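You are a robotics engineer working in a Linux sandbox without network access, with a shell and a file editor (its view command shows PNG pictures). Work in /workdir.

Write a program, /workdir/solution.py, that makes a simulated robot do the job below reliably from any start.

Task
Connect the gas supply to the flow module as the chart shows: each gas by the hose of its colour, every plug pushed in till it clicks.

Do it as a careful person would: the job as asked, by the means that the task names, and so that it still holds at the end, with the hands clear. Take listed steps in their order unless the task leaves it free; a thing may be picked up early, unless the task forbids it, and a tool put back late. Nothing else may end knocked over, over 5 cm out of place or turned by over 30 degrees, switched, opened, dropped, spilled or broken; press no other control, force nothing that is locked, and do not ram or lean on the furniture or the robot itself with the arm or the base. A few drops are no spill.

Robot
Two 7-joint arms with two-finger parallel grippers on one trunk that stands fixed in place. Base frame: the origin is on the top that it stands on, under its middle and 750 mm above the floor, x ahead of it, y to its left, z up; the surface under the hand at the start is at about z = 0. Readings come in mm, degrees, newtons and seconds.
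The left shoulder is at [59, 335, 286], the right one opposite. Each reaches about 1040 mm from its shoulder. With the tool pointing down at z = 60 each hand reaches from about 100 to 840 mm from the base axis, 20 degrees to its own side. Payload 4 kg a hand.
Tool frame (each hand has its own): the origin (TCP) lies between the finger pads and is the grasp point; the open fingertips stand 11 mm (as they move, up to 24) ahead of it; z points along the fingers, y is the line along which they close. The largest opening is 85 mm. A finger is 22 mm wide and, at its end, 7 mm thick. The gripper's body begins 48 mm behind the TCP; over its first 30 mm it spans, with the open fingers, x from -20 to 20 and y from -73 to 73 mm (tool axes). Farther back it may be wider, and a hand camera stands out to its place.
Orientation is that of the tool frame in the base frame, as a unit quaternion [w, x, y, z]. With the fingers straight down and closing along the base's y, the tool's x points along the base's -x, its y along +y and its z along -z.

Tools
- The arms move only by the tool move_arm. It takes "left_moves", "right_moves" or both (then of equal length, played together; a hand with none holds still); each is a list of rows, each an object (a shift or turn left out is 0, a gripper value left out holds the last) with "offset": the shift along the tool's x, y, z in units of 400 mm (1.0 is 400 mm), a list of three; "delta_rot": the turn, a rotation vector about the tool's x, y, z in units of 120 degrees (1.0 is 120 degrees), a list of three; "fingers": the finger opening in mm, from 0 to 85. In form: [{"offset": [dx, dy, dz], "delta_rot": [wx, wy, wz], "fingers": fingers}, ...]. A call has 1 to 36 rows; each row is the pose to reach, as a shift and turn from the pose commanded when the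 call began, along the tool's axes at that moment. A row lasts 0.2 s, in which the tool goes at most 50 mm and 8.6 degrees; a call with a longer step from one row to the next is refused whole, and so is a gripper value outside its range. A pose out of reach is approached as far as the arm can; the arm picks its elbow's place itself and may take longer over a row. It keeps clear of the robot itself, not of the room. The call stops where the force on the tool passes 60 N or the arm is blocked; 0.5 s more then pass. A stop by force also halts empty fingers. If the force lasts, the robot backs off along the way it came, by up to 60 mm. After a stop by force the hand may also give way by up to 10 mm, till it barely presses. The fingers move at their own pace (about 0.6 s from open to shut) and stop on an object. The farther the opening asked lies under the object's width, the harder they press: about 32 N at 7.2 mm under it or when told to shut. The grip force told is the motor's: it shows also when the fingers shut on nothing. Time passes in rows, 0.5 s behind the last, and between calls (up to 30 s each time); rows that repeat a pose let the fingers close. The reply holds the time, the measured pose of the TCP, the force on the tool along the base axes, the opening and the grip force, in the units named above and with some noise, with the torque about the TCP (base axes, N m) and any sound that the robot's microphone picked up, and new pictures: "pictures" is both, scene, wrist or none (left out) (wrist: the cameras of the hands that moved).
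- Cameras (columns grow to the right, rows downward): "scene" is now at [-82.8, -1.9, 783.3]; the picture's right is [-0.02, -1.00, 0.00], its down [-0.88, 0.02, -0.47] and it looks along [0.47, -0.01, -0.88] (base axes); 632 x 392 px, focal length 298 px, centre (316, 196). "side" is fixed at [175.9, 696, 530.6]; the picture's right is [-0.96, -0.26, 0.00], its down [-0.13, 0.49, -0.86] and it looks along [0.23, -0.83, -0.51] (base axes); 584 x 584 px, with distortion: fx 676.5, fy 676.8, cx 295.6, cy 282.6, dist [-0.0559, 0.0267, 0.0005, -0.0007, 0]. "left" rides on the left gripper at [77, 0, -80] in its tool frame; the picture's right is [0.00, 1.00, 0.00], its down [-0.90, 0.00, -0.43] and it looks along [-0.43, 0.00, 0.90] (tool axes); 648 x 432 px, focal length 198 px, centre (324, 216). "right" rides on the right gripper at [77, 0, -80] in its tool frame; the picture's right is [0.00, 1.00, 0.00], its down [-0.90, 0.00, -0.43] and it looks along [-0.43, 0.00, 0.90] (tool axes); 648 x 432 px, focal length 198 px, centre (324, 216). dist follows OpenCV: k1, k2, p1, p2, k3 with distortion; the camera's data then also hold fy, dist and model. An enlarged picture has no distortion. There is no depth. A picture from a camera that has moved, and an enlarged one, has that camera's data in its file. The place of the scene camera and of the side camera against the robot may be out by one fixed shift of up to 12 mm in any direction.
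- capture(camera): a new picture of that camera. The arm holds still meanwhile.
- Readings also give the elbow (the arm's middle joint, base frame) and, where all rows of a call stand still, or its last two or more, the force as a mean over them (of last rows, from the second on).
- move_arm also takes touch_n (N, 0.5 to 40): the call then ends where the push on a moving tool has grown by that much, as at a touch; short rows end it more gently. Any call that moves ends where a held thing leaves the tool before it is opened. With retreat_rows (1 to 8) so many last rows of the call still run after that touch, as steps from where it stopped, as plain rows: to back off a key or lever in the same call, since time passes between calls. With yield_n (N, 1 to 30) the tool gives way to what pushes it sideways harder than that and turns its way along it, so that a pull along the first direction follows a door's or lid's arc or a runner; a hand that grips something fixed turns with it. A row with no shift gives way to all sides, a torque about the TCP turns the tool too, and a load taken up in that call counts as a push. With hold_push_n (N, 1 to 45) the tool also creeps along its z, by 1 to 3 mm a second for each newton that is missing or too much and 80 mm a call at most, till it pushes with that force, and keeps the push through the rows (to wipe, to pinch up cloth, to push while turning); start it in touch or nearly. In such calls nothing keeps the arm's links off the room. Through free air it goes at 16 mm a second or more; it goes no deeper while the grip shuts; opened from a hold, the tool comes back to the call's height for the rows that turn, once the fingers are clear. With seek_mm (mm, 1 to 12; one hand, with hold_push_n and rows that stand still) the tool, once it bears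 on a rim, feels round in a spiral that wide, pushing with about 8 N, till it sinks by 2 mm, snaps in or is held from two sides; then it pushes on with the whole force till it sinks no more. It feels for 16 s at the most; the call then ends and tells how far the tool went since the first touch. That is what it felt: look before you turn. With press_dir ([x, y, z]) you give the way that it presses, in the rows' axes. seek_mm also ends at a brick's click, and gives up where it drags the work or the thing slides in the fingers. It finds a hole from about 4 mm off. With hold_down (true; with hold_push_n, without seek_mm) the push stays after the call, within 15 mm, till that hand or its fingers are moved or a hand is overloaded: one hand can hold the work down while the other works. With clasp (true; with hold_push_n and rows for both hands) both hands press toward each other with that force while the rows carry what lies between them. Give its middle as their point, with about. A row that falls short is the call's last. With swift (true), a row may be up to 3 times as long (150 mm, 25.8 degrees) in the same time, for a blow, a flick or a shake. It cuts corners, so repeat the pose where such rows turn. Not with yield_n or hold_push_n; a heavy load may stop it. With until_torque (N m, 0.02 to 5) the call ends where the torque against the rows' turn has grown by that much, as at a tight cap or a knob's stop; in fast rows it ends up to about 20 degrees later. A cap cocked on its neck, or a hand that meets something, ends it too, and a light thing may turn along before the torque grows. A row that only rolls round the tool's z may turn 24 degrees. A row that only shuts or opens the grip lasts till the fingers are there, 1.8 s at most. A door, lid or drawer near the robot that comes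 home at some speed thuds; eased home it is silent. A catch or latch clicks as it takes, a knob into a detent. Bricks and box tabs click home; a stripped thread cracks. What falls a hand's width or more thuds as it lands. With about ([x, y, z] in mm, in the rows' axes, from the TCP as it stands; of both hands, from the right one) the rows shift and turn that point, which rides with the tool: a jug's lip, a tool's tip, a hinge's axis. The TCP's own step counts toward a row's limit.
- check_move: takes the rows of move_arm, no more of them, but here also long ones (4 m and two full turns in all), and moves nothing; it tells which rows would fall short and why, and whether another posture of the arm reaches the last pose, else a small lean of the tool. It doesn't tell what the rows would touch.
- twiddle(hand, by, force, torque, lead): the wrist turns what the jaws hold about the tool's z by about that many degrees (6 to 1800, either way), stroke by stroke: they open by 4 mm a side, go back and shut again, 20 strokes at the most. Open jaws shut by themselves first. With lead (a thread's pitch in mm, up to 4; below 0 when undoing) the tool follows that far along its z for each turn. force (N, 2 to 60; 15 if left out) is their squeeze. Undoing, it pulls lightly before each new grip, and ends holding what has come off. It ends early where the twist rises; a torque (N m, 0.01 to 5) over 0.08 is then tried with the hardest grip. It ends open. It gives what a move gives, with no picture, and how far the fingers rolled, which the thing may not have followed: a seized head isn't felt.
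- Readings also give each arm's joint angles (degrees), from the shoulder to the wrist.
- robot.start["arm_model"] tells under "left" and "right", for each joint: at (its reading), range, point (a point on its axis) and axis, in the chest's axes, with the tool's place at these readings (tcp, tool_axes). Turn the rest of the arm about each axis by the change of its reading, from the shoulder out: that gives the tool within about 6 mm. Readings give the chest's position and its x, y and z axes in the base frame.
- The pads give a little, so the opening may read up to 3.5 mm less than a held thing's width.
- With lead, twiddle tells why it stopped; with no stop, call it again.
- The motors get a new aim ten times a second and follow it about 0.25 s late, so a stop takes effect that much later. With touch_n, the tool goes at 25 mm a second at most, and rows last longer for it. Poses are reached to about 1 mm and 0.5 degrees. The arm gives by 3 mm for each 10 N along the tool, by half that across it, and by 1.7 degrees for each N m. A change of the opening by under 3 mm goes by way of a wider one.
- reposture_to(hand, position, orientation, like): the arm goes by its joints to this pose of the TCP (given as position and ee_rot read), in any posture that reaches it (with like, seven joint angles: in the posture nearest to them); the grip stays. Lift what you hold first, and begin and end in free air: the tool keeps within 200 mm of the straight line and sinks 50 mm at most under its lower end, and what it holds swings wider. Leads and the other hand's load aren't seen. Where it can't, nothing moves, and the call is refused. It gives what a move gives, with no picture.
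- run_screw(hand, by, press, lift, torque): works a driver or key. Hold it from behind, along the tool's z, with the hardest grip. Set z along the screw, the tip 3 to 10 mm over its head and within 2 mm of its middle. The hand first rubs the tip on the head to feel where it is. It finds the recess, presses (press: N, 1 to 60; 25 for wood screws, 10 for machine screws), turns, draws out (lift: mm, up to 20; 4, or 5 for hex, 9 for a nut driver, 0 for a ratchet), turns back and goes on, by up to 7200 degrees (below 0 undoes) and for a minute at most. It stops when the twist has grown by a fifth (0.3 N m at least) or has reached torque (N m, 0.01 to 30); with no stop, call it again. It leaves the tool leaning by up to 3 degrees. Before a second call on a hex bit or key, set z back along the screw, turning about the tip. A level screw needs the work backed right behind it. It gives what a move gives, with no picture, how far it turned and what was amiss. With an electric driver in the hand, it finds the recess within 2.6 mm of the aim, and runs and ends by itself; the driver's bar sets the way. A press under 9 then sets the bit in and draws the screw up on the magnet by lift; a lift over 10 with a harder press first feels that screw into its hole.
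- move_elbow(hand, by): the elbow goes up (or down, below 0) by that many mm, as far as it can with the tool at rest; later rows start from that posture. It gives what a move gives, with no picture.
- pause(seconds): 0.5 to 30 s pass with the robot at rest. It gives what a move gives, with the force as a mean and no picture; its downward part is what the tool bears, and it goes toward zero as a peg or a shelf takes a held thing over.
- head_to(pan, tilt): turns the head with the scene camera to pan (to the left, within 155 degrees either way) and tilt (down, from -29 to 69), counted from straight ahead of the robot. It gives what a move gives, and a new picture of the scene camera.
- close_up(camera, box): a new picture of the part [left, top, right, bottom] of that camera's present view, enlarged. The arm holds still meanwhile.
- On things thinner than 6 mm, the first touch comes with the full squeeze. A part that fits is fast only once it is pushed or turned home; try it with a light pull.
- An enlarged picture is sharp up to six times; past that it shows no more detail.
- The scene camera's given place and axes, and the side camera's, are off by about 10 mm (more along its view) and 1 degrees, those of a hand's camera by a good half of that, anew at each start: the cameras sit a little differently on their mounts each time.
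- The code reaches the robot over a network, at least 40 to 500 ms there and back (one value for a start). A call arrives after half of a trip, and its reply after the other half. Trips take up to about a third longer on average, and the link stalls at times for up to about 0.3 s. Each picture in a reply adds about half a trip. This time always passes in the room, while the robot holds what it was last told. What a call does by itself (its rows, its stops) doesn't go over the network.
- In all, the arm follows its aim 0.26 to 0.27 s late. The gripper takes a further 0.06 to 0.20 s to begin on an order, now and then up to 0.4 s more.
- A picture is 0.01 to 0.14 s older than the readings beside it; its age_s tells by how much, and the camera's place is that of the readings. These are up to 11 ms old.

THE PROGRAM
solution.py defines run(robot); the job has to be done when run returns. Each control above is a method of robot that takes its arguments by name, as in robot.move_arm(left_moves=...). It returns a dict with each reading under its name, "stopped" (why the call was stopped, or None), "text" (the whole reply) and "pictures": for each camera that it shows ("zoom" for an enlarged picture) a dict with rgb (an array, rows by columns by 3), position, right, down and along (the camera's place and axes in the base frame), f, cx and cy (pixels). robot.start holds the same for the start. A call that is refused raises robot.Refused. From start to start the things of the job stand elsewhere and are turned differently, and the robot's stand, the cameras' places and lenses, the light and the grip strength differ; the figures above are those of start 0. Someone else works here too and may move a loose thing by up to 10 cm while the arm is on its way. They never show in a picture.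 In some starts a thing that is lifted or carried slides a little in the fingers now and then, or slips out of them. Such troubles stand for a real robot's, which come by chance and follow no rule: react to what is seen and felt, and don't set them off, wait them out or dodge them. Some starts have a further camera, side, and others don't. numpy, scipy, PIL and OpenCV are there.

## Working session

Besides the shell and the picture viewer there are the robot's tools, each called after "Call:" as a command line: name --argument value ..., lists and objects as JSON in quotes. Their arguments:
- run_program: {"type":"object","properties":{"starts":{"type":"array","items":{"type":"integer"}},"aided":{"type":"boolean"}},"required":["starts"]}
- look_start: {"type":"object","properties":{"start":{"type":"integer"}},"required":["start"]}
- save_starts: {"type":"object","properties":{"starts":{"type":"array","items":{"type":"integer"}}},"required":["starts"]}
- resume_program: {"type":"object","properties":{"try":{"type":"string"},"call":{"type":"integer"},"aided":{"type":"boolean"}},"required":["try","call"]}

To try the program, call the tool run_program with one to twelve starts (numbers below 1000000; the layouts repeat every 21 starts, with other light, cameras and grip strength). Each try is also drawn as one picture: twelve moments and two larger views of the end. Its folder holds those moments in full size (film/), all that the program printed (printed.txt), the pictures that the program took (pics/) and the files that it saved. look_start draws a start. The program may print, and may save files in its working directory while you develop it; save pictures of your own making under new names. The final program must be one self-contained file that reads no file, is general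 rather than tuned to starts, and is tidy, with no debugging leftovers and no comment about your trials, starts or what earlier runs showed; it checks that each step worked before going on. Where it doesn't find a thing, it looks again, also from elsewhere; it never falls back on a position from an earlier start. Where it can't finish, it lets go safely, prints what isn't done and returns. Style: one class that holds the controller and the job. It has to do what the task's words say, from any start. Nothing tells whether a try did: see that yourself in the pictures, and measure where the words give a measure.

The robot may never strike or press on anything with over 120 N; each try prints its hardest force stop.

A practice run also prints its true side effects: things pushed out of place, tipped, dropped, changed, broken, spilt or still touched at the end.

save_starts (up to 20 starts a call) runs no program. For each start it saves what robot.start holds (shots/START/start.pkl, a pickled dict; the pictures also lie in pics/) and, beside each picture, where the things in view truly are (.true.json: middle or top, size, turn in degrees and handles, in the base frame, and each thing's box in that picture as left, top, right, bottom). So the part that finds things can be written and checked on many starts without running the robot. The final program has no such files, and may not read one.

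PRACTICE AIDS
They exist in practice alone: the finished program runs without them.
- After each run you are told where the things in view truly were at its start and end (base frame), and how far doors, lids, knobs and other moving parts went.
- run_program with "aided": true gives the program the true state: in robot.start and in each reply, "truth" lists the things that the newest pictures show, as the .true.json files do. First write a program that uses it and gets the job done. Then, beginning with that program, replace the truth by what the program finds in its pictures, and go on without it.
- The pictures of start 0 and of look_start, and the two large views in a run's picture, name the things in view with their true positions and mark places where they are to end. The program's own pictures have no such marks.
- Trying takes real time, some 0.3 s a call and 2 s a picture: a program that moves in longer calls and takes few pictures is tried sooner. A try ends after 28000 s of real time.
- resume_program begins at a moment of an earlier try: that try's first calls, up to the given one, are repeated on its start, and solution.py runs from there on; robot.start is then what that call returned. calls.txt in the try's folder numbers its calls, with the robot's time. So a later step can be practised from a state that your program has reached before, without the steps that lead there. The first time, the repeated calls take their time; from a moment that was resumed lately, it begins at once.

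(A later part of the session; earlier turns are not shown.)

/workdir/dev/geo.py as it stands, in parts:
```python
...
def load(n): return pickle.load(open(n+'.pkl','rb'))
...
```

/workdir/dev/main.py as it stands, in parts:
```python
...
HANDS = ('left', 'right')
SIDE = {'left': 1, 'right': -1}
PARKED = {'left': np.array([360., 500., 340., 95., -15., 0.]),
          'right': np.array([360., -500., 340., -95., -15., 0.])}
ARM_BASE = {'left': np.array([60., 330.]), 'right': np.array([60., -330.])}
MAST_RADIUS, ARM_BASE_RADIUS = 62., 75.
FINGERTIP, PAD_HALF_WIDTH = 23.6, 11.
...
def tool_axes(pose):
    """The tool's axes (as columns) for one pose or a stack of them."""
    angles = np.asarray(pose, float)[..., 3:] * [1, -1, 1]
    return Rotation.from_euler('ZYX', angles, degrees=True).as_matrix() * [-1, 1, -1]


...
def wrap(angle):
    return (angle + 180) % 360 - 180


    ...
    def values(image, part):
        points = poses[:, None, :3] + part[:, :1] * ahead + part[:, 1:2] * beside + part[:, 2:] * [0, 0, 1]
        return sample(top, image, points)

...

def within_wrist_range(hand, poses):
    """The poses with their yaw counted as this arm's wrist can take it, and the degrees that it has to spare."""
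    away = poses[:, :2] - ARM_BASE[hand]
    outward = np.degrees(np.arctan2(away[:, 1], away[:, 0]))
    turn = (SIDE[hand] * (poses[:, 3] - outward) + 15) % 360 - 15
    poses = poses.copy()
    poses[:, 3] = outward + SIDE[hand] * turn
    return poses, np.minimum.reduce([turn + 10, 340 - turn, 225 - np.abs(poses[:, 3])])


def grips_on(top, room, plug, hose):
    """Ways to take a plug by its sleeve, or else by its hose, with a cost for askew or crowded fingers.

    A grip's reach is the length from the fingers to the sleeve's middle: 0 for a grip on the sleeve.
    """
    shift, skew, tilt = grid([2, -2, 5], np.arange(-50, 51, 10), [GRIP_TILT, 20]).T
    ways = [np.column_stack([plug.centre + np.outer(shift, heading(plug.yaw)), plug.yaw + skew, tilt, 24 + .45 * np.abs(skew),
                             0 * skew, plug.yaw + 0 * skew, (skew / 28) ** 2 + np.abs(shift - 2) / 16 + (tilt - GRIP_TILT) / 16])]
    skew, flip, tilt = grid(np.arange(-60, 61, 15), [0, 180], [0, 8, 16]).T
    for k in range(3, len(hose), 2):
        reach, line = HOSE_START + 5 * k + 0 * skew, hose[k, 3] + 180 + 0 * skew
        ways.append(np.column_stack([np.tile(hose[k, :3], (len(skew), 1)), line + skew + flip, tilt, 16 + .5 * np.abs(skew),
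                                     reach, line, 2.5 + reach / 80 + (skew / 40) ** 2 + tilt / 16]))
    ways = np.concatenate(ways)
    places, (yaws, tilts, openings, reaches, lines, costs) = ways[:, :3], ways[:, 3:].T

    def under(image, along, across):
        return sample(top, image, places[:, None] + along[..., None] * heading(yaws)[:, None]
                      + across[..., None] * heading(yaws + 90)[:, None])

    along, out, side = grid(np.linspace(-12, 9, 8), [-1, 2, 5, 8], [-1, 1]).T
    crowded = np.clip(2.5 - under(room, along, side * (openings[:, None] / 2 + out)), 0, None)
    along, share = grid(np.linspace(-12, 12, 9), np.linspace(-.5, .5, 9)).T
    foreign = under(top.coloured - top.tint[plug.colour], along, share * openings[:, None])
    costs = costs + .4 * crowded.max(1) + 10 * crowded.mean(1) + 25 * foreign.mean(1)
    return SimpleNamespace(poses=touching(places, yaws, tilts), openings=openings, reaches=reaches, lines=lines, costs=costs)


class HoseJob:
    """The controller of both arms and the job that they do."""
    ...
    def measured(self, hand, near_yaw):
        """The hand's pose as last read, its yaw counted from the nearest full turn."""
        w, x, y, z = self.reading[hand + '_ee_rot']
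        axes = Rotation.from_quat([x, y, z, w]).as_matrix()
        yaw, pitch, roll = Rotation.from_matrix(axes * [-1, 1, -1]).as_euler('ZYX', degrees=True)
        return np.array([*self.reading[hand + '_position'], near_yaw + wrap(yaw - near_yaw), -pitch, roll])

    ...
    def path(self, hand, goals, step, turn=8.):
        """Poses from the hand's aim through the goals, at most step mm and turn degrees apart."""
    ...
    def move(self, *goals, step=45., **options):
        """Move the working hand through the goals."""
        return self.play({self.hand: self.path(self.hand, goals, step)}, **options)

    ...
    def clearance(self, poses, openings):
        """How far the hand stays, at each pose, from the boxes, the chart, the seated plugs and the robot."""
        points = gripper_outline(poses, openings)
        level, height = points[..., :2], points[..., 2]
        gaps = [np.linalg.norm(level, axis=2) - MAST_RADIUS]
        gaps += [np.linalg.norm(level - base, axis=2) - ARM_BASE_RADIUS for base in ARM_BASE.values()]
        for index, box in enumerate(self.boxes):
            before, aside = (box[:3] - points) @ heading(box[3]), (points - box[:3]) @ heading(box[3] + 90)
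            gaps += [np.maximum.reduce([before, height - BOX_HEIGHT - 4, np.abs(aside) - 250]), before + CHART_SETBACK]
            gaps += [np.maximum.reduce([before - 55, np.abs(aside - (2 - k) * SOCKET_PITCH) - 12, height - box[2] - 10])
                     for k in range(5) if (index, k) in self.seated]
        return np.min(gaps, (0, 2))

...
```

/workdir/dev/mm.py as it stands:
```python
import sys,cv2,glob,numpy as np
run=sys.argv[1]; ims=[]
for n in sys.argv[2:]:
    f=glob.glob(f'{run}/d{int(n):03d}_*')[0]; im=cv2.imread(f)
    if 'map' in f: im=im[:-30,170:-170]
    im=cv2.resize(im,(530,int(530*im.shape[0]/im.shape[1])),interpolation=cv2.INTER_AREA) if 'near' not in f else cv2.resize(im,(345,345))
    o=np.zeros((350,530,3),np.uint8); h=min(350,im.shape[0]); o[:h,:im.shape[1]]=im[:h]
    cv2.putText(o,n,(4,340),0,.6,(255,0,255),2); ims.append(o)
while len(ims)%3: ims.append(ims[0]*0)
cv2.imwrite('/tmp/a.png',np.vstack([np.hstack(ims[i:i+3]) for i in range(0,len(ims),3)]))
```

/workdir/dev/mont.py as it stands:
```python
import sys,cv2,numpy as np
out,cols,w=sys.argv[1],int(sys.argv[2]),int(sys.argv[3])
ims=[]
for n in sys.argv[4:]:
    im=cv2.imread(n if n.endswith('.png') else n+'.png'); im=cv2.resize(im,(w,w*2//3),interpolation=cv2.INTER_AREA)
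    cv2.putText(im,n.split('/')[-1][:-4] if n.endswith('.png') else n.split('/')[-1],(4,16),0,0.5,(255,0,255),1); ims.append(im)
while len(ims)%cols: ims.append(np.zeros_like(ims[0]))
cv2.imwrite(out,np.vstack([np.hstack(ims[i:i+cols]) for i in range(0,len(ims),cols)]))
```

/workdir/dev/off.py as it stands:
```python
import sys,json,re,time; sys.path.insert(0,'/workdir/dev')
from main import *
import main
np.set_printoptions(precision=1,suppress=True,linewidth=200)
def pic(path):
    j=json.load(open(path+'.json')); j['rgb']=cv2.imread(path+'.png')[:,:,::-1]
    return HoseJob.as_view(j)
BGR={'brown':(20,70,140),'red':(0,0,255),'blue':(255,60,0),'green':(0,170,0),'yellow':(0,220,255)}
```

View /tmp/b.png

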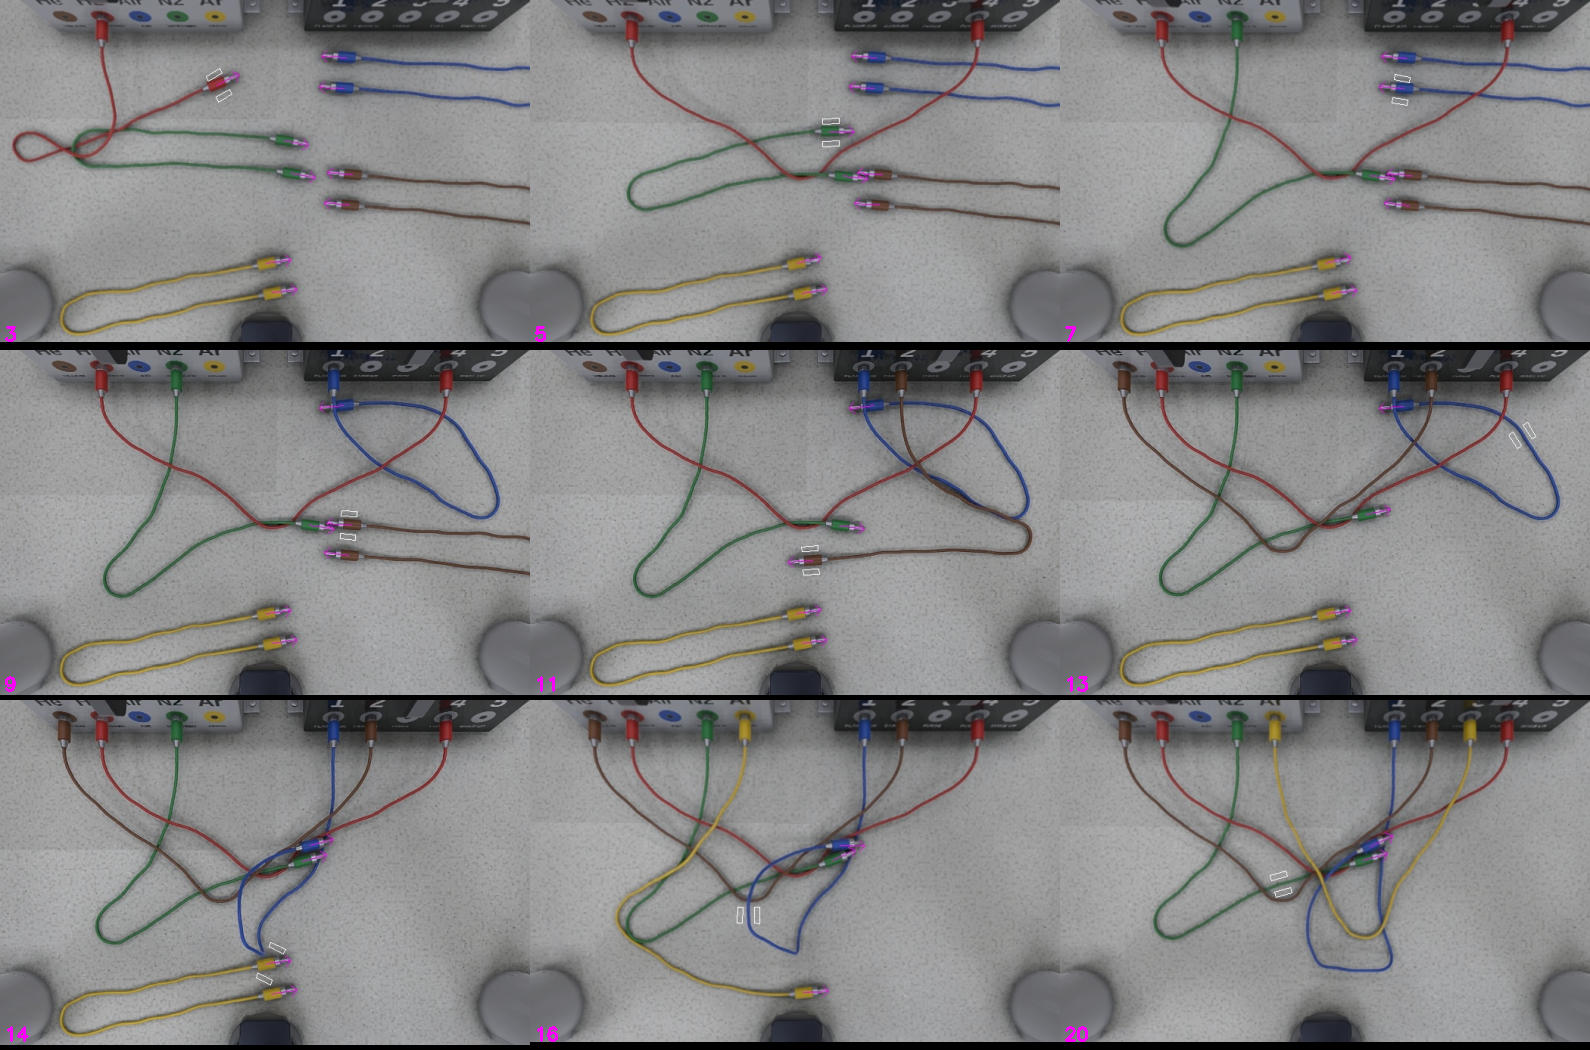

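View /tmp/a.png

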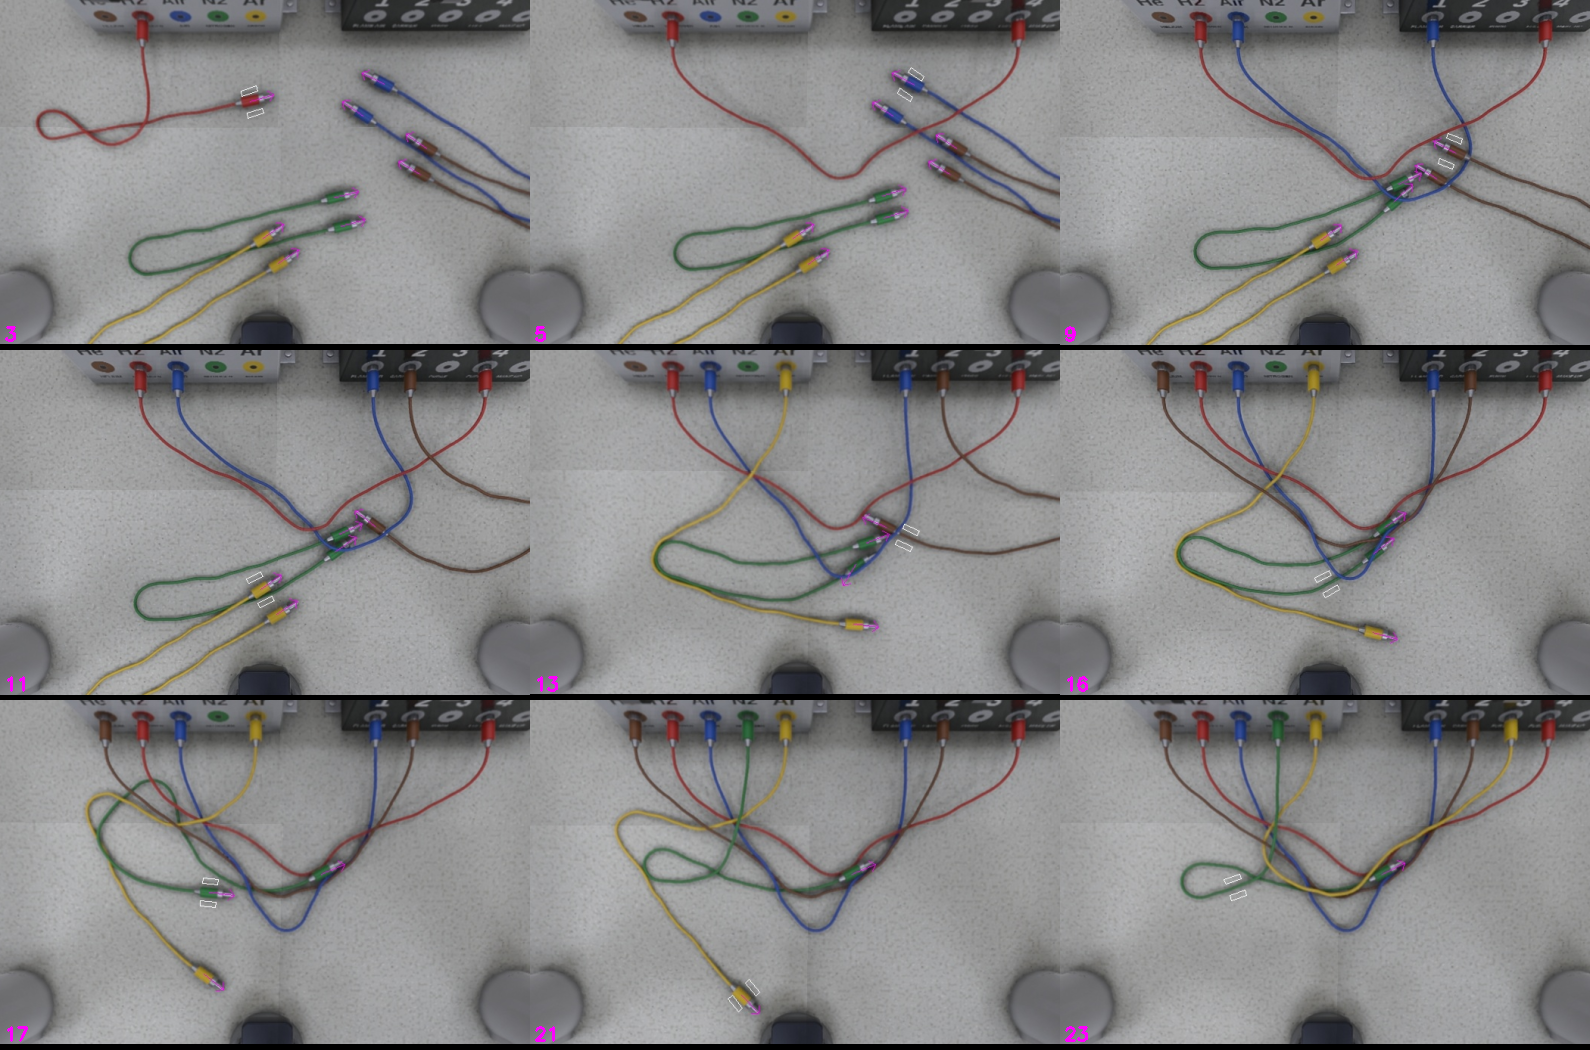

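```bash
cd /workdir/dev; cat > kin.py <<'E'
from off import *
import pickle
st=pickle.load(open('/workdir/shots/0/start.pkl','rb'))
def fk(hand,q):
    m=st['arm_model'][hand]; R=np.eye(3); t=np.zeros(3); pts=[]
    for a,p,d in zip(np.array(m['axis']),np.array(m['point']),np.array(q)-m['at']):
        pts.append(R@p+t); r=Rotation.from_rotvec(a*d,degrees=True).as_matrix(); t=t+R@(p-r@p); R=R@r
    c=np.array([0,0,285.8]); return R@m['tcp']+t+c, R@np.array(m['tool_axes']).T, np.array(pts)+c
def swivel(hand,pts):
    s,e,w=pts[1],pts[3],pts[5]; u=(w-s)/np.linalg.norm(w-s); up=np.array([0,0,1.])-u*u[2]; up/=np.linalg.norm(up); out=np.cross(up,u)*SIDE[hand]
    return np.degrees(np.arctan2((e-s)@out,(e-s)@up))
def ik(hand,pose,sw,q0):
    def f(q):
        p,R,pts=fk(hand,q); return np.concatenate([p-pose[:3],3*Rotation.from_matrix(R.T@tool_axes(pose)).as_rotvec(degrees=True),[swivel(hand,pts)-sw]])
    r=least_squares(f,q0); return r.x,r.cost
if __name__=='__main__':
    for h in HANDS:
        p,R,pts=fk(h,st['arm_model'][h]['at']); print(h,p,swivel(h,pts),np.linalg.norm(pts[3]-pts[1]),np.linalg.norm(pts[5]-pts[3]),np.linalg.norm(p-pts[5]))
    print([round(swivel('right',fk('right',q)[2])) for q in ([68.3,29.3,15.5,103.8,-6.6,36.4,169.3],[20.4,23.9,-41.6,80.1,5.1,87.5,119.2],[-150.8,-15.3,-162,123.6,-6.5,33.3,173.5],[-170.6,-15.1,-174.1,143.5,-.4,10.6,175.9],[-123.4,-64.8,-86.4,144.5,-75.2,83.8,168.4],[-90.8,-35.8,-146.6,125.7,-40.8,29.5,169.6])])
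    q0=np.array(st['arm_model']['right']['at'])
    for name,pose in (('survey',[265,0,375,0,-5,0]),('park',[360,-500,340,-95,-15,0]),('flow5 stand',[358,-318,95,0,12,0]),('flow5 in',[403,-318,60,0,12,0]),('flow4 stand',[358,-272,95,0,12,0]),('flow3',[358,-226,95,0,12,0]),('sup1',[358,247,95,0,12,0]),('pick',[330,20,25,-90,12,0]),('pick near',[120,0,25,-90,12,0]),('pick2',[250,-100,25,-50,12,0]),('pick far',[250,250,25,-90,12,0])):
        print(name)
        for sw in (0,15,30,45):
            q,c=ik('right',np.array(pose,float),sw,q0); print('   ',sw,np.round(q).astype(int),round(c,1),np.round(fk('right',q)[2][3]))
E
python kin.py
```

```text
left [429.2 164.9 328.4] 19.256292640605665 420.8382349549527 314.4250308102076 309.5000646203487
right [ 434.8 -149.6  307.2] 17.42862150847663 420.8368923941912 314.4656102024512 309.5000323101761
[-7, 20, -6, -2, -72, -19]
survey
    0 [ 56  12   1  80  -4  90 126] 0.0 [ 115. -259.  697.]
    15 [ 25  16 -41  79   6  90 115] 0.0 [ 166. -288.  691.]
    30 [ 12  23 -66  79  16  92 104] 0.0 [ 220. -306.  674.]
    45 [  8  31 -83  79  26  96  94] 0.0 [ 273. -312.  648.]
park
    0 [-40  10   1  91 -12  88 127] 0.0 [ 115. -383.  700.]
    15 [-266  -15 -235   92   -1   86  117] 0.0 [  82. -431.  694.]
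    30 [-89  24 -71  89   8  87 104] 0.0 [  53. -493.  674.]
    45 [-92  32 -86  89  17  89  92] 0.0 [  40. -550.  644.]
flow5 stand
    0 [  4  16   2 142 180 -10  -3] 0.0 [ 178. -327.  690.]
    15 [-29  21 -39 141  56  18 120] 0.0 [ 187. -407.  680.]
    30 [-44  31 -62 141  71  31 103] 0.0 [ 204. -481.  651.]
    45 [-50  41 -77 140  77  45  95] 0.0 [ 229. -545.  606.]
flow5 in
    0 [  4  26   2 137  -4   5 182] 0.0 [ 246. -324.  663.]
    15 [-19  30 -29 136  71  16 107] 0.0 [ 253. -405.  652.]
    30 [-34  38 -51 135  81  30  97] 0.0 [ 264. -480.  622.]
    45 [-42  48 -67 135  85  45  94] 0.0 [ 281. -544.  574.]
flow4 stand
    0 [ 15  17   2 141  12  11 155] 0.0 [ 179. -303.  689.]
    15 [-17  22 -38 140  58  20 108] 0.0 [ 203. -381.  678.]
    30 [-32  31 -62 139  71  33  93] 0.0 [ 234. -450.  650.]
    45 [-38  42 -76 139  77  48  86] 0.0 [ 270. -508.  604.]
flow3
    0 [ 25  18   2 138  19  13 139] 0.0 [ 180. -280.  686.]
    15 [ -5  23 -37 137  57  23  99] 0.0 [ 217. -352.  676.]
    30 [-21  32 -60 137  70  36  85] 0.0 [ 259. -415.  647.]
    45 [-27  42 -75 137  76  50  78] 0.0 [ 304. -466.  601.]
sup1
    0 [ 68  54   1  62  12  60 107] 0.0 [190. -16. 535.]
    15 [ 61  55 -17  62  28  63  98] 0.0 [234. -33. 528.]
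    30 [ 54  58 -34  61  44  68  90] 0.0 [276. -47. 509.]
    45 [ 48  63 -50  61  58  75  84] 0.0 [313. -56. 480.]
pick
    0 [58 46  1 96  8 48 28] 0.0 [227. -77. 577.]
    15 [ 45  48 -19  96  26  51  12] 0.0 [ 285. -114.  568.]
    30 [ 34  53 -37  95  42  58  -1] 0.0 [ 340. -146.  541.]
    45 [ 27  60 -53  95  55  68 -10] 0.0 [ 387. -173.  499.]
pick near
    0 [ 82  39   1 116   2  37   8] 0.0 [102. -68. 612.]
    15 [ 66  42 -22 115  24  40 -15] 0.0 [178. -78. 602.]
    30 [ 54  48 -41 115  42  48 -32] 0.0 [249. -86. 572.]
    45 [ 45  56 -57 114  54  58 -44] 0.0 [310. -90. 525.]
pick2
    0 [  63   35    2  131  209  -21 -140] 0.0 [ 173. -120.  632.]
    15 [ 44  37 -23 130  54  31  15] 0.0 [ 245. -157.  622.]
    30 [ 31  44 -44 130  66  44   3] 0.0 [ 313. -188.  590.]
    45 [ 22  53 -60 130  73  58  -4] 0.0 [ 373. -213.  541.]
pick far
    0 [74 66  2 48  2 77 16] 0.0 [171.  38. 456.]
    15 [ 68  67 -15  48  17  79   9] 0.0 [207.  28. 451.]
    30 [ 64  70 -31  47  31  81   3] 0.0 [241.  19. 436.]
    45 [ 60  73 -46  47  46  86  -3] 0.0 [270.  12. 412.]
```

```bash
cd /workdir/dev; cp main.py main_v1.py; python - <<'E'
s=open('main.py').read()
s=s.replace("""ARM_BASE = {'left': np.array([60., 330.]), 'right': np.array([60., -330.])}
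""","""SHOULDER = {'left': np.array([60., 332., 286.]), 'right': np.array([60., -332., 286.])}
UPPER_ARM, FOREARM, WRIST_TO_TCP, ELBOW_SWING = 420.8, 314.4, 309.5, 33.
""")
old=s[s.index("def within_wrist_range("):s.index("def grips_on(")]
s=s.replace(old,'''def postures(hand, poses):
    """The joint angles that reach each pose with the elbow swung outward, well clear of the head."""
    axes = tool_axes(poses)
    line = poses[:, :3] - WRIST_TO_TCP * axes[:, :, 2] - SHOULDER[hand]
    span = np.linalg.norm(line, axis=1)
    lift = np.arccos(np.clip((UPPER_ARM ** 2 + span ** 2 - FOREARM ** 2) / (2 * UPPER_ARM * span), -1, 1))
    bend = np.arccos(np.clip((span ** 2 - UPPER_ARM ** 2 - FOREARM ** 2) / (2 * UPPER_ARM * FOREARM), -1, 1))
    swing = np.full(len(poses), -SIDE[hand] * np.radians(ELBOW_SWING))
    upper = (Rotation.from_euler('ZYZ', np.column_stack([np.arctan2(line[:, 1], line[:, 0]), np.arccos(line[:, 2] / span), swing]))
             * Rotation.from_rotvec(np.outer(-lift, [0, 1, 0])))
    wrist = (upper * Rotation.from_rotvec(np.outer(bend, [0, 1, 0]))).inv() * Rotation.from_matrix(axes * [-1, -1, 1])
    joints = np.column_stack([upper.as_euler('ZYZ'), bend, wrist.as_euler('ZYZ')])
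    return np.degrees(joints) * [-SIDE[hand], 1, SIDE[hand], 1, SIDE[hand], 1, SIDE[hand]]


def within_wrist_range(hand, poses):
    """The poses with their yaw counted as this arm's wrist can take it, and the degrees that its joints have to spare."""
    joints = postures(hand, poses)
    usual = SIDE[hand] * (80 - joints[:, 6])
    poses = poses.copy()
    poses[:, 3] = usual + wrap(poses[:, 3] - usual)
    return poses, np.minimum.reduce([170 - np.abs(joints[:, 6]), 6 * (145 - joints[:, 3]), 3 * (joints[:, 3] - 20)])


''')
s=s.replace("for base in ARM_BASE.values()]","for base in SHOULDER.values()]").replace("np.linalg.norm(level - base, axis=2)","np.linalg.norm(level - base[:2], axis=2)")
open('main.py','w').write(s)
E
cat > t8.py <<'E'
from kin import *
for h in HANDS:
  for pose in ([265,0,375,0,-5,0],[360,-500,340,-95,-15,0],[358,-318,95,0,12,0],[330,20,25,-90,12,0],[330,20,25,-200,12,0],[330,-100,25,60,12,0]):
    pose=np.array(pose,float)*[1,-SIDE[h],1,-SIDE[h],1,1]
    q=postures(h,pose[None])[0]; p,R,pts=fk(h,q)
    print(h,pose,np.round(q),p-pose[:3],round(np.degrees(Rotation.from_matrix(R.T@tool_axes(pose)).magnitude()),1),round(swivel(h,pts)),within_wrist_range(h,pose[None])[0][0,3],within_wrist_range(h,pose[None])[1])
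E
python t8.py
```

```text
left [265.  -0. 375.  -0.  -5.   0.] [  8.  24. -73.  80.  18.  93. 101.] [-10.3   7.4   4.7] 0.0 33 1.4210854715202004e-14 [68.8]
left [360. 500. 340.  95. -15.   0.] [-94.  24. -78.  91.   9.  87. 100.] [ -8.3 -14.3   5. ] 0.0 33 95.00000000000001 [69.8]
left [358. 318.  95.  -0.  12.   0.] [-47.  32. -70. 142.  72.  35. 100.] [-12.6  -4.6   6. ] 0.0 34 -1.4210854715202004e-14 [17.7]
left [330. -20.  25.  90.  12.   0.] [ 32.  54. -42.  96.  45.  61.  -4.] [-3.3  2.7  6.7] 0.0 34 90.0 [166.2]
left [330. -20.  25. 200.  12.   0.] [ 18.  52. -43. 102.  32.  44. -95.] [-4.7  2.1  6.8] 0.0 34 200.0 [75.5]
left [330. 100.  25. -60.  12.   0.] [  1.  45. -50. 135.  90.  28. 115.] [-7.2  1.9  6.6] 0.0 34 -60.0 [55.2]
right [265.   0. 375.   0.  -5.   0.] [  8.  24. -73.  80.  18.  93. 101.] [-10.2  -7.5   4.8] 0.0 33 0.0 [68.8]
right [ 360. -500.  340.  -95.  -15.    0.] [-94.  24. -78.  91.   9.  87. 100.] [-8.4 14.2  5. ] 0.0 33 -95.0 [69.8]
right [ 358. -318.   95.    0.   12.    0.] [-47.  32. -70. 142.  72.  35. 100.] [-12.7   4.6   6. ] 0.0 34 -1.4210854715202004e-14 [17.7]
right [330.  20.  25. -90.  12.   0.] [ 32.  54. -42.  96.  45.  61.  -4.] [-3.5 -2.7  6.8] 0.0 34 -90.0 [166.2]
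right [ 330.   20.   25. -200.   12.    0.] [ 18.  52. -43. 102.  32.  44. -95.] [-4.7 -2.   6.8] 0.0 34 -200.0 [75.5]
right [ 330. -100.   25.   60.   12.    0.] [  1.  45. -50. 135.  90.  28. 115.] [-7.3 -2.   6.7] 0.0 34 60.0 [55.2]
```

```bash
cd /workdir/dev; cat > e6.py <<'E'
def run(robot):
    j=HoseJob(robot); out=open('log.txt','w',buffering=1); np.set_printoptions(precision=0,suppress=True,linewidth=200)
    def note(tag,h): print(tag,h,round(j.reading['clock'],1),j.aim[h],np.array(j.reading[h+'_joint angles']),np.array(j.reading[h+'_elbow']),j.reading['stopped'],file=out)
    def swing(h,pose,tag):
        pose=np.array(pose,float); x,y,z,w=Rotation.from_matrix(tool_axes(pose)).as_quat()
        try: j.reading=robot.reposture_to(hand=h,position=pose[:3].tolist(),orientation=[w,x,y,z],like=postures(h,pose[None])[0].tolist())
        except robot.Refused as e: print('refused',e,file=out)
        j.aim[h]=j.measured(h,pose[3]); j.hand=h; note(tag,h)
    def mv(tag,*g): j.move(*[np.array(p,float) for p in g],step=30.); note(tag,j.hand)
    for h in HANDS: swing(h,PARKED[h],'park')
    print(j.reading['text'],file=out)
    S=[265,0,375,0,-5,0]; h='right'
    for pick,sock in (([330,20,-90],-318),([250,-100,-170],-272),([200,100,-120],247),([300,-150,50],-226),([130,0,-90],-318)):
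        swing(h,S,'survey')
        swing(h,[*pick[:2],135,pick[2],12,0],'hover')
        mv('low',[*pick[:2],55,pick[2],12,0],[*pick[:2],95,pick[2],12,0])
        mv('stand',[350,sock,95,0,12,0])
        mv('near',[372,sock,62,0,12,0])
        mv('up',[365,sock,150,0,12,0])
    j.reading=robot.move_elbow(hand=h,by=-30); note('elbow',h)
    swing(h,PARKED[h],'park')
E
cat main.py e6.py | python -c "
import sys; s=sys.stdin.read(); open('../solution.py','w').write(s)"
```

```text
(no output)
```

Call:
run_program --starts '[7]'

```text
start 7: the program ran to its end; ended at 120 s after 34 calls; force stops 0; side effects: none; picture: runs/009_start7/film.png
truly, at the start (base frame, mm): brown hose middle [188.0, -350.0, 4.0]; brown hose plug middle [238.0, -198.0, 7.0], turned -29.0 degrees; brown hose plug middle [273.0, -207.0, 7.0], turned -31.0 degrees; red hose middle [333.0, 178.0, 3.0]; red hose plug middle [333.0, 14.0, 7.0], turned -173.0 degrees; red hose plug middle [373.0, 19.0, 7.0], turned 7.0 degrees; blue hose middle [249.0, -274.0, 3.0]; blue hose plug middle [316.0, -123.0, 7.0], turned -31.0 degrees; blue hose plug middle [356.0, -150.0, 7.0], turned 152.0 degrees; green hose middle [147.0, 56.0, 3.0]; green hose plug middle [167.0, -107.0, 7.0], turned 14.0 degrees; green hose plug middle [205.0, -97.0, 7.0], turned -167.0 degrees; yellow hose middle [52.0, 128.0, 3.0]; yellow hose plug middle [118.0, -22.0, 7.0], turned -149.0 degrees; yellow hose plug middle [153.0, -1.0, 7.0], turned -149.0 degrees
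truly, at the end (base frame, mm): brown hose middle [188.0, -350.0, 4.0]; brown hose plug middle [238.0, -198.0, 7.0], turned -29.0 degrees; brown hose plug middle [273.0, -207.0, 7.0], turned -31.0 degrees; red hose middle [333.0, 178.0, 3.0]; red hose plug middle [333.0, 14.0, 7.0], turned -173.0 degrees; red hose plug middle [373.0, 19.0, 7.0], turned 7.0 degrees; blue hose middle [249.0, -274.0, 3.0]; blue hose plug middle [316.0, -123.0, 7.0], turned -31.0 degrees; blue hose plug middle [356.0, -150.0, 7.0], turned 152.0 degrees; green hose middle [147.0, 56.0, 3.0]; green hose plug middle [167.0, -107.0, 7.0], turned 14.0 degrees; green hose plug middle [205.0, -97.0, 7.0], turned -167.0 degrees; yellow hose middle [52.0, 128.0, 3.0]; yellow hose plug middle [118.0, -22.0, 7.0], turned -149.0 degrees; yellow hose plug middle [153.0, -1.0, 7.0], turned -149.0 degrees; red banded collection tube middle [358.0, -615.0, 48.0], turned -90.0 degrees
```

```bash
cd /workdir; cat $(ls -d runs/*_start7 | tail -1)/log.txt | cut -c1-170
```

```text
park left 5.2 [360. 500. 340.  95. -15.  -0.] [-91.  26. -75.  89.  10.  87. 100.] [ 46. 510. 665.] None
park right 15.3 [ 360. -500.  340.  -95.  -15.   -0.] [-90.  26. -75.  89.  10.  87. 101.] [  50. -508.  668.] None
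clock: 15.3
left_position: [360.0, 500.4, 340.0]
left_ee_rot: [0.087, 0.732, -0.669, 0.096]
left_ft_force: [0.2, 0.7, -0.9]
left_moment: [0.02, -0.01, 0.0]
left_grip_width: 85.4
left_grip_force: 0.1
left_joint angles: [-90.8, 25.8, -75.3, 89.2, 10.3, 86.8, 100.3]
left_elbow: [47.2, 507.3, 664.9]
right_position: [359.9, -499.8, 339.9]
right_ee_rot: [-0.089, 0.731, 0.67, 0.096]
right_ft_force: [0.0, -0.3, -0.5]
right_moment: [-0.01, 0.01, -0.04]
right_grip_width: 85.1
right_grip_force: 0.1
right_joint angles: [-90.5, 25.8, -75.0, 89.1, 10.2, 87.0, 100.6]
right_elbow: [50.1, -507.8, 667.7]
chest position: [-0.1, -0.2, 285.7]
chest axes: [[1.0, 0.0, 0.0], [0.0, 1.0, 0.0], [0.0, 0.0, 1.0]]
head pan, tilt: [4.9, 68.3]
survey right 20.6 [265.  -0. 376.  -0.  -5.  -0.] [ 10.  26. -72.  79.  19.  94. 101.] [ 237. -310.  670.] None
hover right 26.4 [330.  20. 135. -90.  12.  -0.] [ 30.  44. -45.  91.  36.  72.   4.] [ 316. -192.  592.] None
low right 28.5 [331.  20.  97. -90.  12.   0.] [ 31.  47. -43.  92.  38.  68.   2.] [ 328. -176.  573.] None
stand right 32.1 [ 349. -319.   94.   -0.   12.   -0.] [-50.  40. -77. 142.  77.  44.  94.] [ 226. -543.  608.] None
near right 33.6 [ 373. -318.   61.   -0.   12.    0.] [-43.  46. -68. 140.  88.  45.  87.] [ 272. -542.  582.] None
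up right 35.3 [ 365. -317.  150.    0.   12.   -0.] [-59.  37. -89. 134.  60.  51. 111.] [ 175. -546.  628.] None
survey right 39.2 [265.   0. 375.   0.  -5.   0.] [ 10.  25. -71.  79.  19.  93. 101.] [ 235. -309.  669.] None
hover right 48.5 [ 250. -100.  135. -170.   12.   -0.] [  2.  34. -59. 118.  25.  54. -64.] [ 287. -333.  636.] None
low right 50.6 [ 249.  -98.   95. -170.   12.    0.] [  7.  38. -53. 121.  29.  48. -68.] [ 317. -307.  622.] None
stand right 56.0 [ 351. -272.   94.   -0.   12.    0.] [-39.  55. -89. 141.  80.  64.  78.] [ 317. -554.  535.] None
near right 57.5 [ 373. -273.   63.    0.   12.   -0.] [-36.  60. -82. 139.  87.  65.  78.] [ 346. -552.  502.] None
up right 59.3 [ 364. -273.  149.    0.   12.    0.] [-46.  51. -99. 133.  67.  69.  92.] [ 274. -568.  556.] None
survey right 62.7 [265.   0. 375.   0.  -5.   0.] [ 10.  25. -71.  79.  19.  93. 102.] [ 235. -307.  667.] None
hover right 70.5 [ 200.  100.  135. -120.   12.    0.] [ 45.  46. -46.  86.  28.  72. -36.] [ 280. -121.  580.] None
low right 72.5 [ 202.   99.   94. -120.   12.   -0.] [ 45.  50. -44.  88.  30.  68. -37.] [ 293. -107.  558.] None
stand right 76.6 [347. 248.  95.   0.  12.   0.] [ 48.  65. -57.  62.  64.  78.  80.] [324. -54. 469.] None
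near right 78.1 [372. 247.  63.   0.  12.  -0.] [ 46.  69. -57.  60.  66.  76.  82.] [337. -57. 443.] None
up right 79.8 [365. 246. 151.  -0.  12.   0.] [ 47.  62. -59.  56.  61.  83.  86.] [318. -68. 488.] None
survey right 82.9 [264.   0. 375.  -0.  -5.  -0.] [ 10.  26. -72.  79.  20.  93. 101.] [ 237. -309.  669.] None
hover right 86.7 [ 300. -150.  135.   50.   12.   -0.] [-25.  30. -78. 136.  55.  36. 136.] [ 240. -426.  654.] None
low right 89.0 [ 300. -150.   95.   50.   12.   -0.] [-14.  31. -62. 140.  67.  28. 126.] [ 261. -389.  649.] None
stand right 91.5 [ 350. -225.   95.    0.   12.    0.] [-12.  25. -47. 138.  63.  27.  93.] [ 229. -372.  670.] None
near right 93.0 [ 372. -226.   61.   -0.   12.    0.] [ -5.  31. -36. 138.  79.  23.  79.] [ 271. -356.  647.] None
up right 94.7 [ 365. -226.  152.   -0.   12.   -0.] [-29.  21. -65. 131.  45.  38. 111.] [ 187. -412.  677.] None
survey right 98.4 [265.   0. 375.  -0.  -5.  -0.] [ 10.  25. -70.  79.  19.  93. 102.] [ 234. -310.  668.] None
hover right 105.5 [130.  -0. 135. -90.  12.  -0.] [ 44.  37. -54. 109.  32.  64. -23.] [ 249. -159.  622.] None
low right 107.6 [129.   1.  95. -90.  12.   0.] [ 47.  42. -50. 111.  36.  59. -27.] [ 256. -137.  604.] None
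stand right 111.5 [ 352. -318.   95.   -0.   12.   -0.] [-51.  52. -88. 141.  79.  60.  90.] [ 256. -591.  548.] None
near right 113.0 [ 371. -318.   62.   -0.   12.   -0.] [-46.  57. -80. 140.  88.  60.  86.] [ 293. -592.  520.] None
up right 114.6 [ 366. -319.  148.    0.   12.    0.] [-58.  48. -98. 134.  66.  64. 103.] [ 214. -598.  569.] None
elbow right 115.9 [ 366. -319.  148.    0.   12.    0.] [ -56.   54. -102.  134.   68.   70.  100.] [ 236. -616.  541.] None
park right 119.7 [ 360. -500.  340.  -95.  -15.   -0.] [-91.  26. -75.  89.  10.  87. 100.] [  48. -506.  666.] None
```

```bash
cd /workdir; cat > dev/at.py <<'E'
import sys,re,os
# pictures of close_ups between two times
run,a,b=sys.argv[1],float(sys.argv[2]),float(sys.argv[3])
for l in open(run+'/calls.txt'):
    p=l.split()
    if p[3]=='close_up' and a<=float(p[1])<=b:
        f=f'{run}/pics/{int(p[0]):03d}_zoom.png'
        if os.path.exists(f): print(f)
E
grep "hold None" runs/008_start*/log.txt | cut -c1-120; R=runs/008_start7; ls $R/pics | wc -l; python dev/mont.py /tmp/a.png 3 520 $(python dev/at.py $R 331 343) $(python dev/at.py $R 495 507) $(python dev/at.py runs/008_start16 598 612)
```

```text
runs/008_start16/log.txt:[610]  hold None exp [ 5.5  0.  18.9 11.9] w 13.9
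runs/008_start7/log.txt:[342]  hold None exp [-1.6  0.  20.1 11.8] w 14.0
runs/008_start7/log.txt:[505]  hold None exp [ 5.3 -0.  18.7 12.1] w 14.1
runs/008_start7/log.txt:[839]  hold None exp [ 5.6  0.  18.6 11.8] w 14.0
runs/008_start7/log.txt:[1480]  hold None exp [ 4.4 -0.3 18.7 11.9] w 13.8
688
```

View /tmp/a.png

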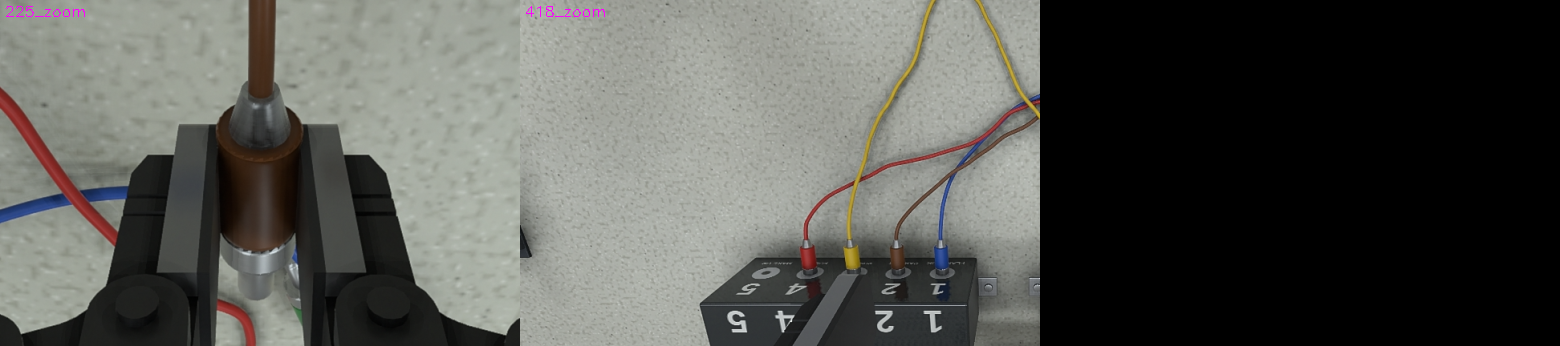

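```bash
cd /workdir; cat > dev/at.py <<'E'
import sys,re,os,glob
# pictures of close_ups between two times
run,a,b=sys.argv[1],float(sys.argv[2]),float(sys.argv[3])
Z=sorted(glob.glob(run+'/pics/*_zoom.png'),key=lambda f:int(os.path.basename(f).split('_')[0]))
T=[float(l.split()[1]) for l in open(run+'/calls.txt') if l.split()[3]=='close_up']
for f,t in zip(Z,T):
    if a<=t<=b: print(f)
E
R=runs/008_start7; python dev/mont.py /tmp/a.png 4 400 $(python dev/at.py $R 331 343) $(python dev/at.py $R 495 507) $(python dev/at.py $R 828 841) $(python dev/at.py runs/008_start16 598 612)
```

```text
(no output)
```

View /tmp/a.png

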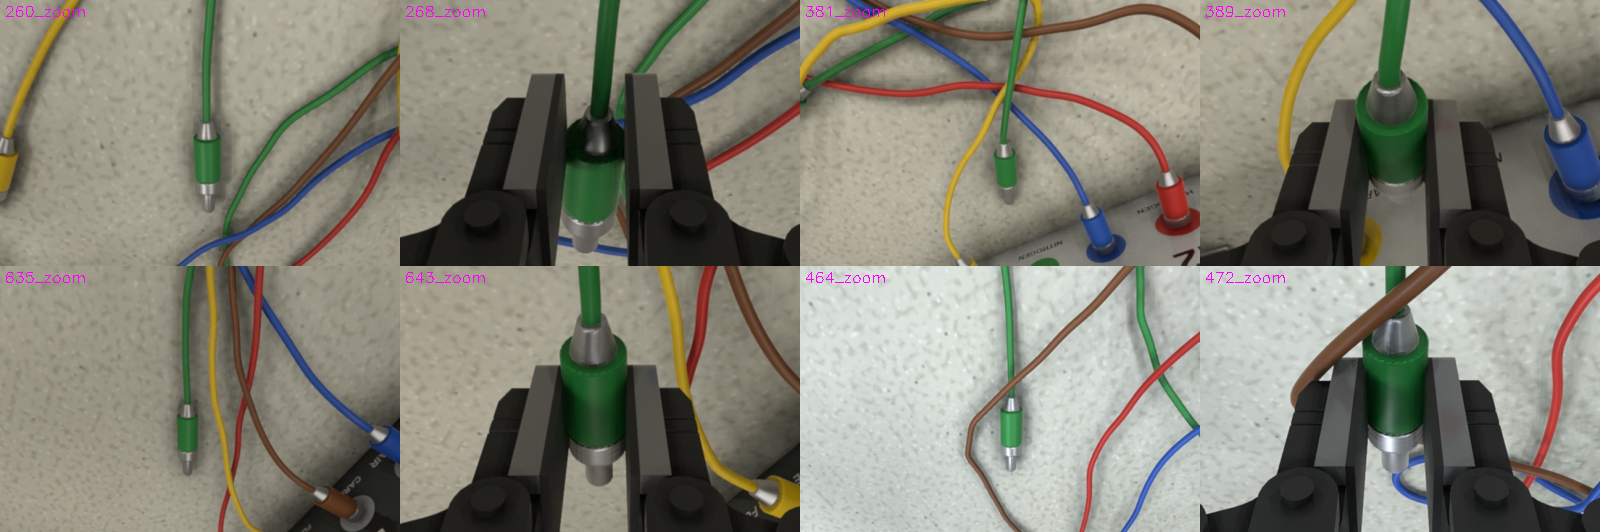

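```bash
cd /workdir; python dev/lg.py runs/008_start7 876 1700 | sed -E 's/ \| joints [a-z]+ \[[^]]*\]//g; s/\{(left|right): \(?\[[^]]*\]\)?\}//g' | cut -c1-260; python dev/mm.py runs/008_start7 49 52 55 60 66 74
```

```text
877 NEXT seated 9 loose 0 None d049_map.jpg | INSPECT 0 True [0.4, 0.2, 0.0, 0.4, -0.2] d050_insp.jpg | push F['[402.6 -271.6 60.8 -0.3 10.4 0.8]'] | STOP None    | PRESS (1, 3) 2.800000000000005 | INSPECT 1 False [0.0, 0.4, 0.2, 2.8, None] d051_insp.jpg | 
901 NEXT seated 9 loose 0 None d052_map.jpg | 
904 s9l1 green(369,-231,-37)>14 L r144 y143 c9.4 d053 | touch 2.6 | STOP None heard pop, pop, pop   | STOP None    | touch inf | STOP None heard pop   | LAID 123,-108,151,197 | INSPECT 0 True [0.8, None, 0.4, 0.4, 0.0] d054_insp.jpg | INSPECT 1 True [None, Non
947 s5l4 brown(352,-120,0)>11 L r0 y0 c-0.1 d056 | ref 0.00 | h[2.4 0.1 16.7 19.1] | h[3. 0.1 15.9 18.9] | push T | INS True | 
976 s6l3 blue(298,-92,-90)>10 R r0 y-90 c0.6 d058 | ref 0.29 | h[3.2 -1.2 19.1 11.3] | h[3.4 -1.2 19. 11.3] | push T | INS True | 
1007 s7l2 green(251,-156,-41)>14 R r0 y-41 c1.0 d060 | ref 0.75 | h[2.1 -1.6 19.5 12.5] | STOP None    | INS False | STOP None    | STOP None    | touch inf | LAID 289,-231,149,-18 | 
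1035 s7l3 green(312,-213,-39)>14 R r0 y-39 c0.8 d062 | ref 0.74 | h[1.6 -1.4 19.8 10.9] | STOP None    | INS False | STOP None    | STOP None    | touch inf | LAID 327,-295,152,-2 | 
1061 s7l3 green(336,-268,-63)>14 R r0 y-53 c1.3 d064 | ref 1.19 | h[2.4 -1.5 19.7 11.4] | STOP None    | INS False | STOP None    | STOP None    | touch inf | LAID 326,-297,149,-5 | 
1089 s7l2 green(374,-260,-47)>14 L r134 y21 c0.8 d066 | take False 15.5 | 
1108 s7l3 green(366,-256,-44)>14 R r134 y-156 c2.1 d067 | take False 15.9 | 
1130 s7l3 green(369,-243,-34)>14 L r134 y29 c0.9 d068 | take False 16.0 | 
1151 s7l3 green(365,-233,-35)>14 R r134 y-152 c2.1 d069 | take False 16.1 | 
1172 s7l3 green(358,-227,-35)>14 L r134 y33 c2.2 d070 | take False 16.0 | 
1193 s7l3 red(316,-105,23)>13 L r0 y23 c2.6 d071 | ref 0.07 | h[-0.1 -0.1 19.2 12.4] | h[0.3 -0.2 18.7 12.2] | push T | INS True | 
1222 s8l1 green(366,-216,-29)>14 L r144 y33 c1.9 d073 | take False 23.9 | 
1241 s8l2 green(373,-218,-31)>14 L r174 y3 c2.3 d074 | take False 24.0 | 
1258 s8l1 red(380,60,12)>01 L r44 y15 c5.1 d075 | STOP None heard pop   | STOP None heard pop   | touch inf | LAID 161,89,150,-24 | INSPECT 0 True [None, None, -0.2, None, -0.4] d076_insp.jpg | 
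1286 s6l4 brown(250,121,-19)>00 R r0 y-19 c0.4 d077 | ref 0.06 | h[0.4 -1.4 20. 11.6] | h[0.5 -1.3 19.9 11.6] | push T | INS True | 
1314 s7l3 green(108,110,146)>03 L r0 y146 c1.7 d079 | ref 0.48 | h[-1.6 -0. 19.9 12.2] | h[-1.3 -0.1 19.7 12.6] | push T | INS True | 
1348 s8l2 red(234,77,11)>01 L r0 y11 c0.4 d081 | ref 0.02 | h[1.7 0. 18.8 11.8] | h[1.9 -0. 18.5 11.8] | push T | INS True | 
1378 s9l1 green(369,-240,-47)>14 L r204 y-20 c8.1 d083 | STOP  the arm was blocked; the commanded pose is now the measured one   {left: [6.9, -12.8, -0.6] | STOP  the arm was blocked; the commanded pose is now the measured one   {left: [7.9, -23.5, -3.4] | tou
1430 s9l1 green(328,-196,-57)>14 R r144 y-60 c5.4 d085 | STOP None heard pop   | STOP None    | touch inf | STOP None heard pop   | LAID 148,-99,150,-8 | INSPECT 0 True [None, 0.0, -0.2, 0.0, -0.2] d086_insp.jpg | INSPECT 1 True [0.4, None, 0.4, 0.4, None] d08
1462 s7l3 brown(330,-140,9)>11 L r0 y19 c0.7 d088 | ref 0.81 | h[4.4 -0.3 18.7 11.9] | hNone w13.8 | INS False | STOP None    | LAID 285,-256,102,0 | 
1494 s7l3 brown(303,-254,-39)>11 R r0 y-39 c0.7 d090 | ref 0.13 | NOT in reach (array([299.5, -256.7, 25.4, -37.8, 12. , 0.]),) | 
1503 s7l3 green(239,-203,-60)>14 R r0 y-60 c1.1 d092 | ref 0.81 | h[2.4 -1.3 19.9 11.8] | STOP None    | INS False | LAID 286,-106,150,-0 | 
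1533 s7l3 green(317,-118,7)>14 R r-0 y-3 c1.9 d094 | ref 1.63 | h[-2.3 -1.5 20.4 12.3] | STOP None    | INS False | STOP None    | STOP None    | touch inf | LAID 328,-283,149,-1 | 
1560 s7l3 brown(370,127,39)>11 L r204 y30 c2.1 d096 | LAID 130,-60,151,38 | 
1586 s7l3 brown(290,23,-20)>11 L r34 y-7 c3.6 d097 | take False 16.2 | 
1603 s7l3 brown(294,24,-60)>00 R r34 y-38 c4.5 d098 | LAID 235,150,150,-65 | 
1630 s7l3 brown(261,122,-52)>00 R r0 y-52 c0.8 d099 | ref 0.17 | h[1. -1.4 20.1 12.] | h[1.3 -1.3 19.7 12.] | push T | INS True
```

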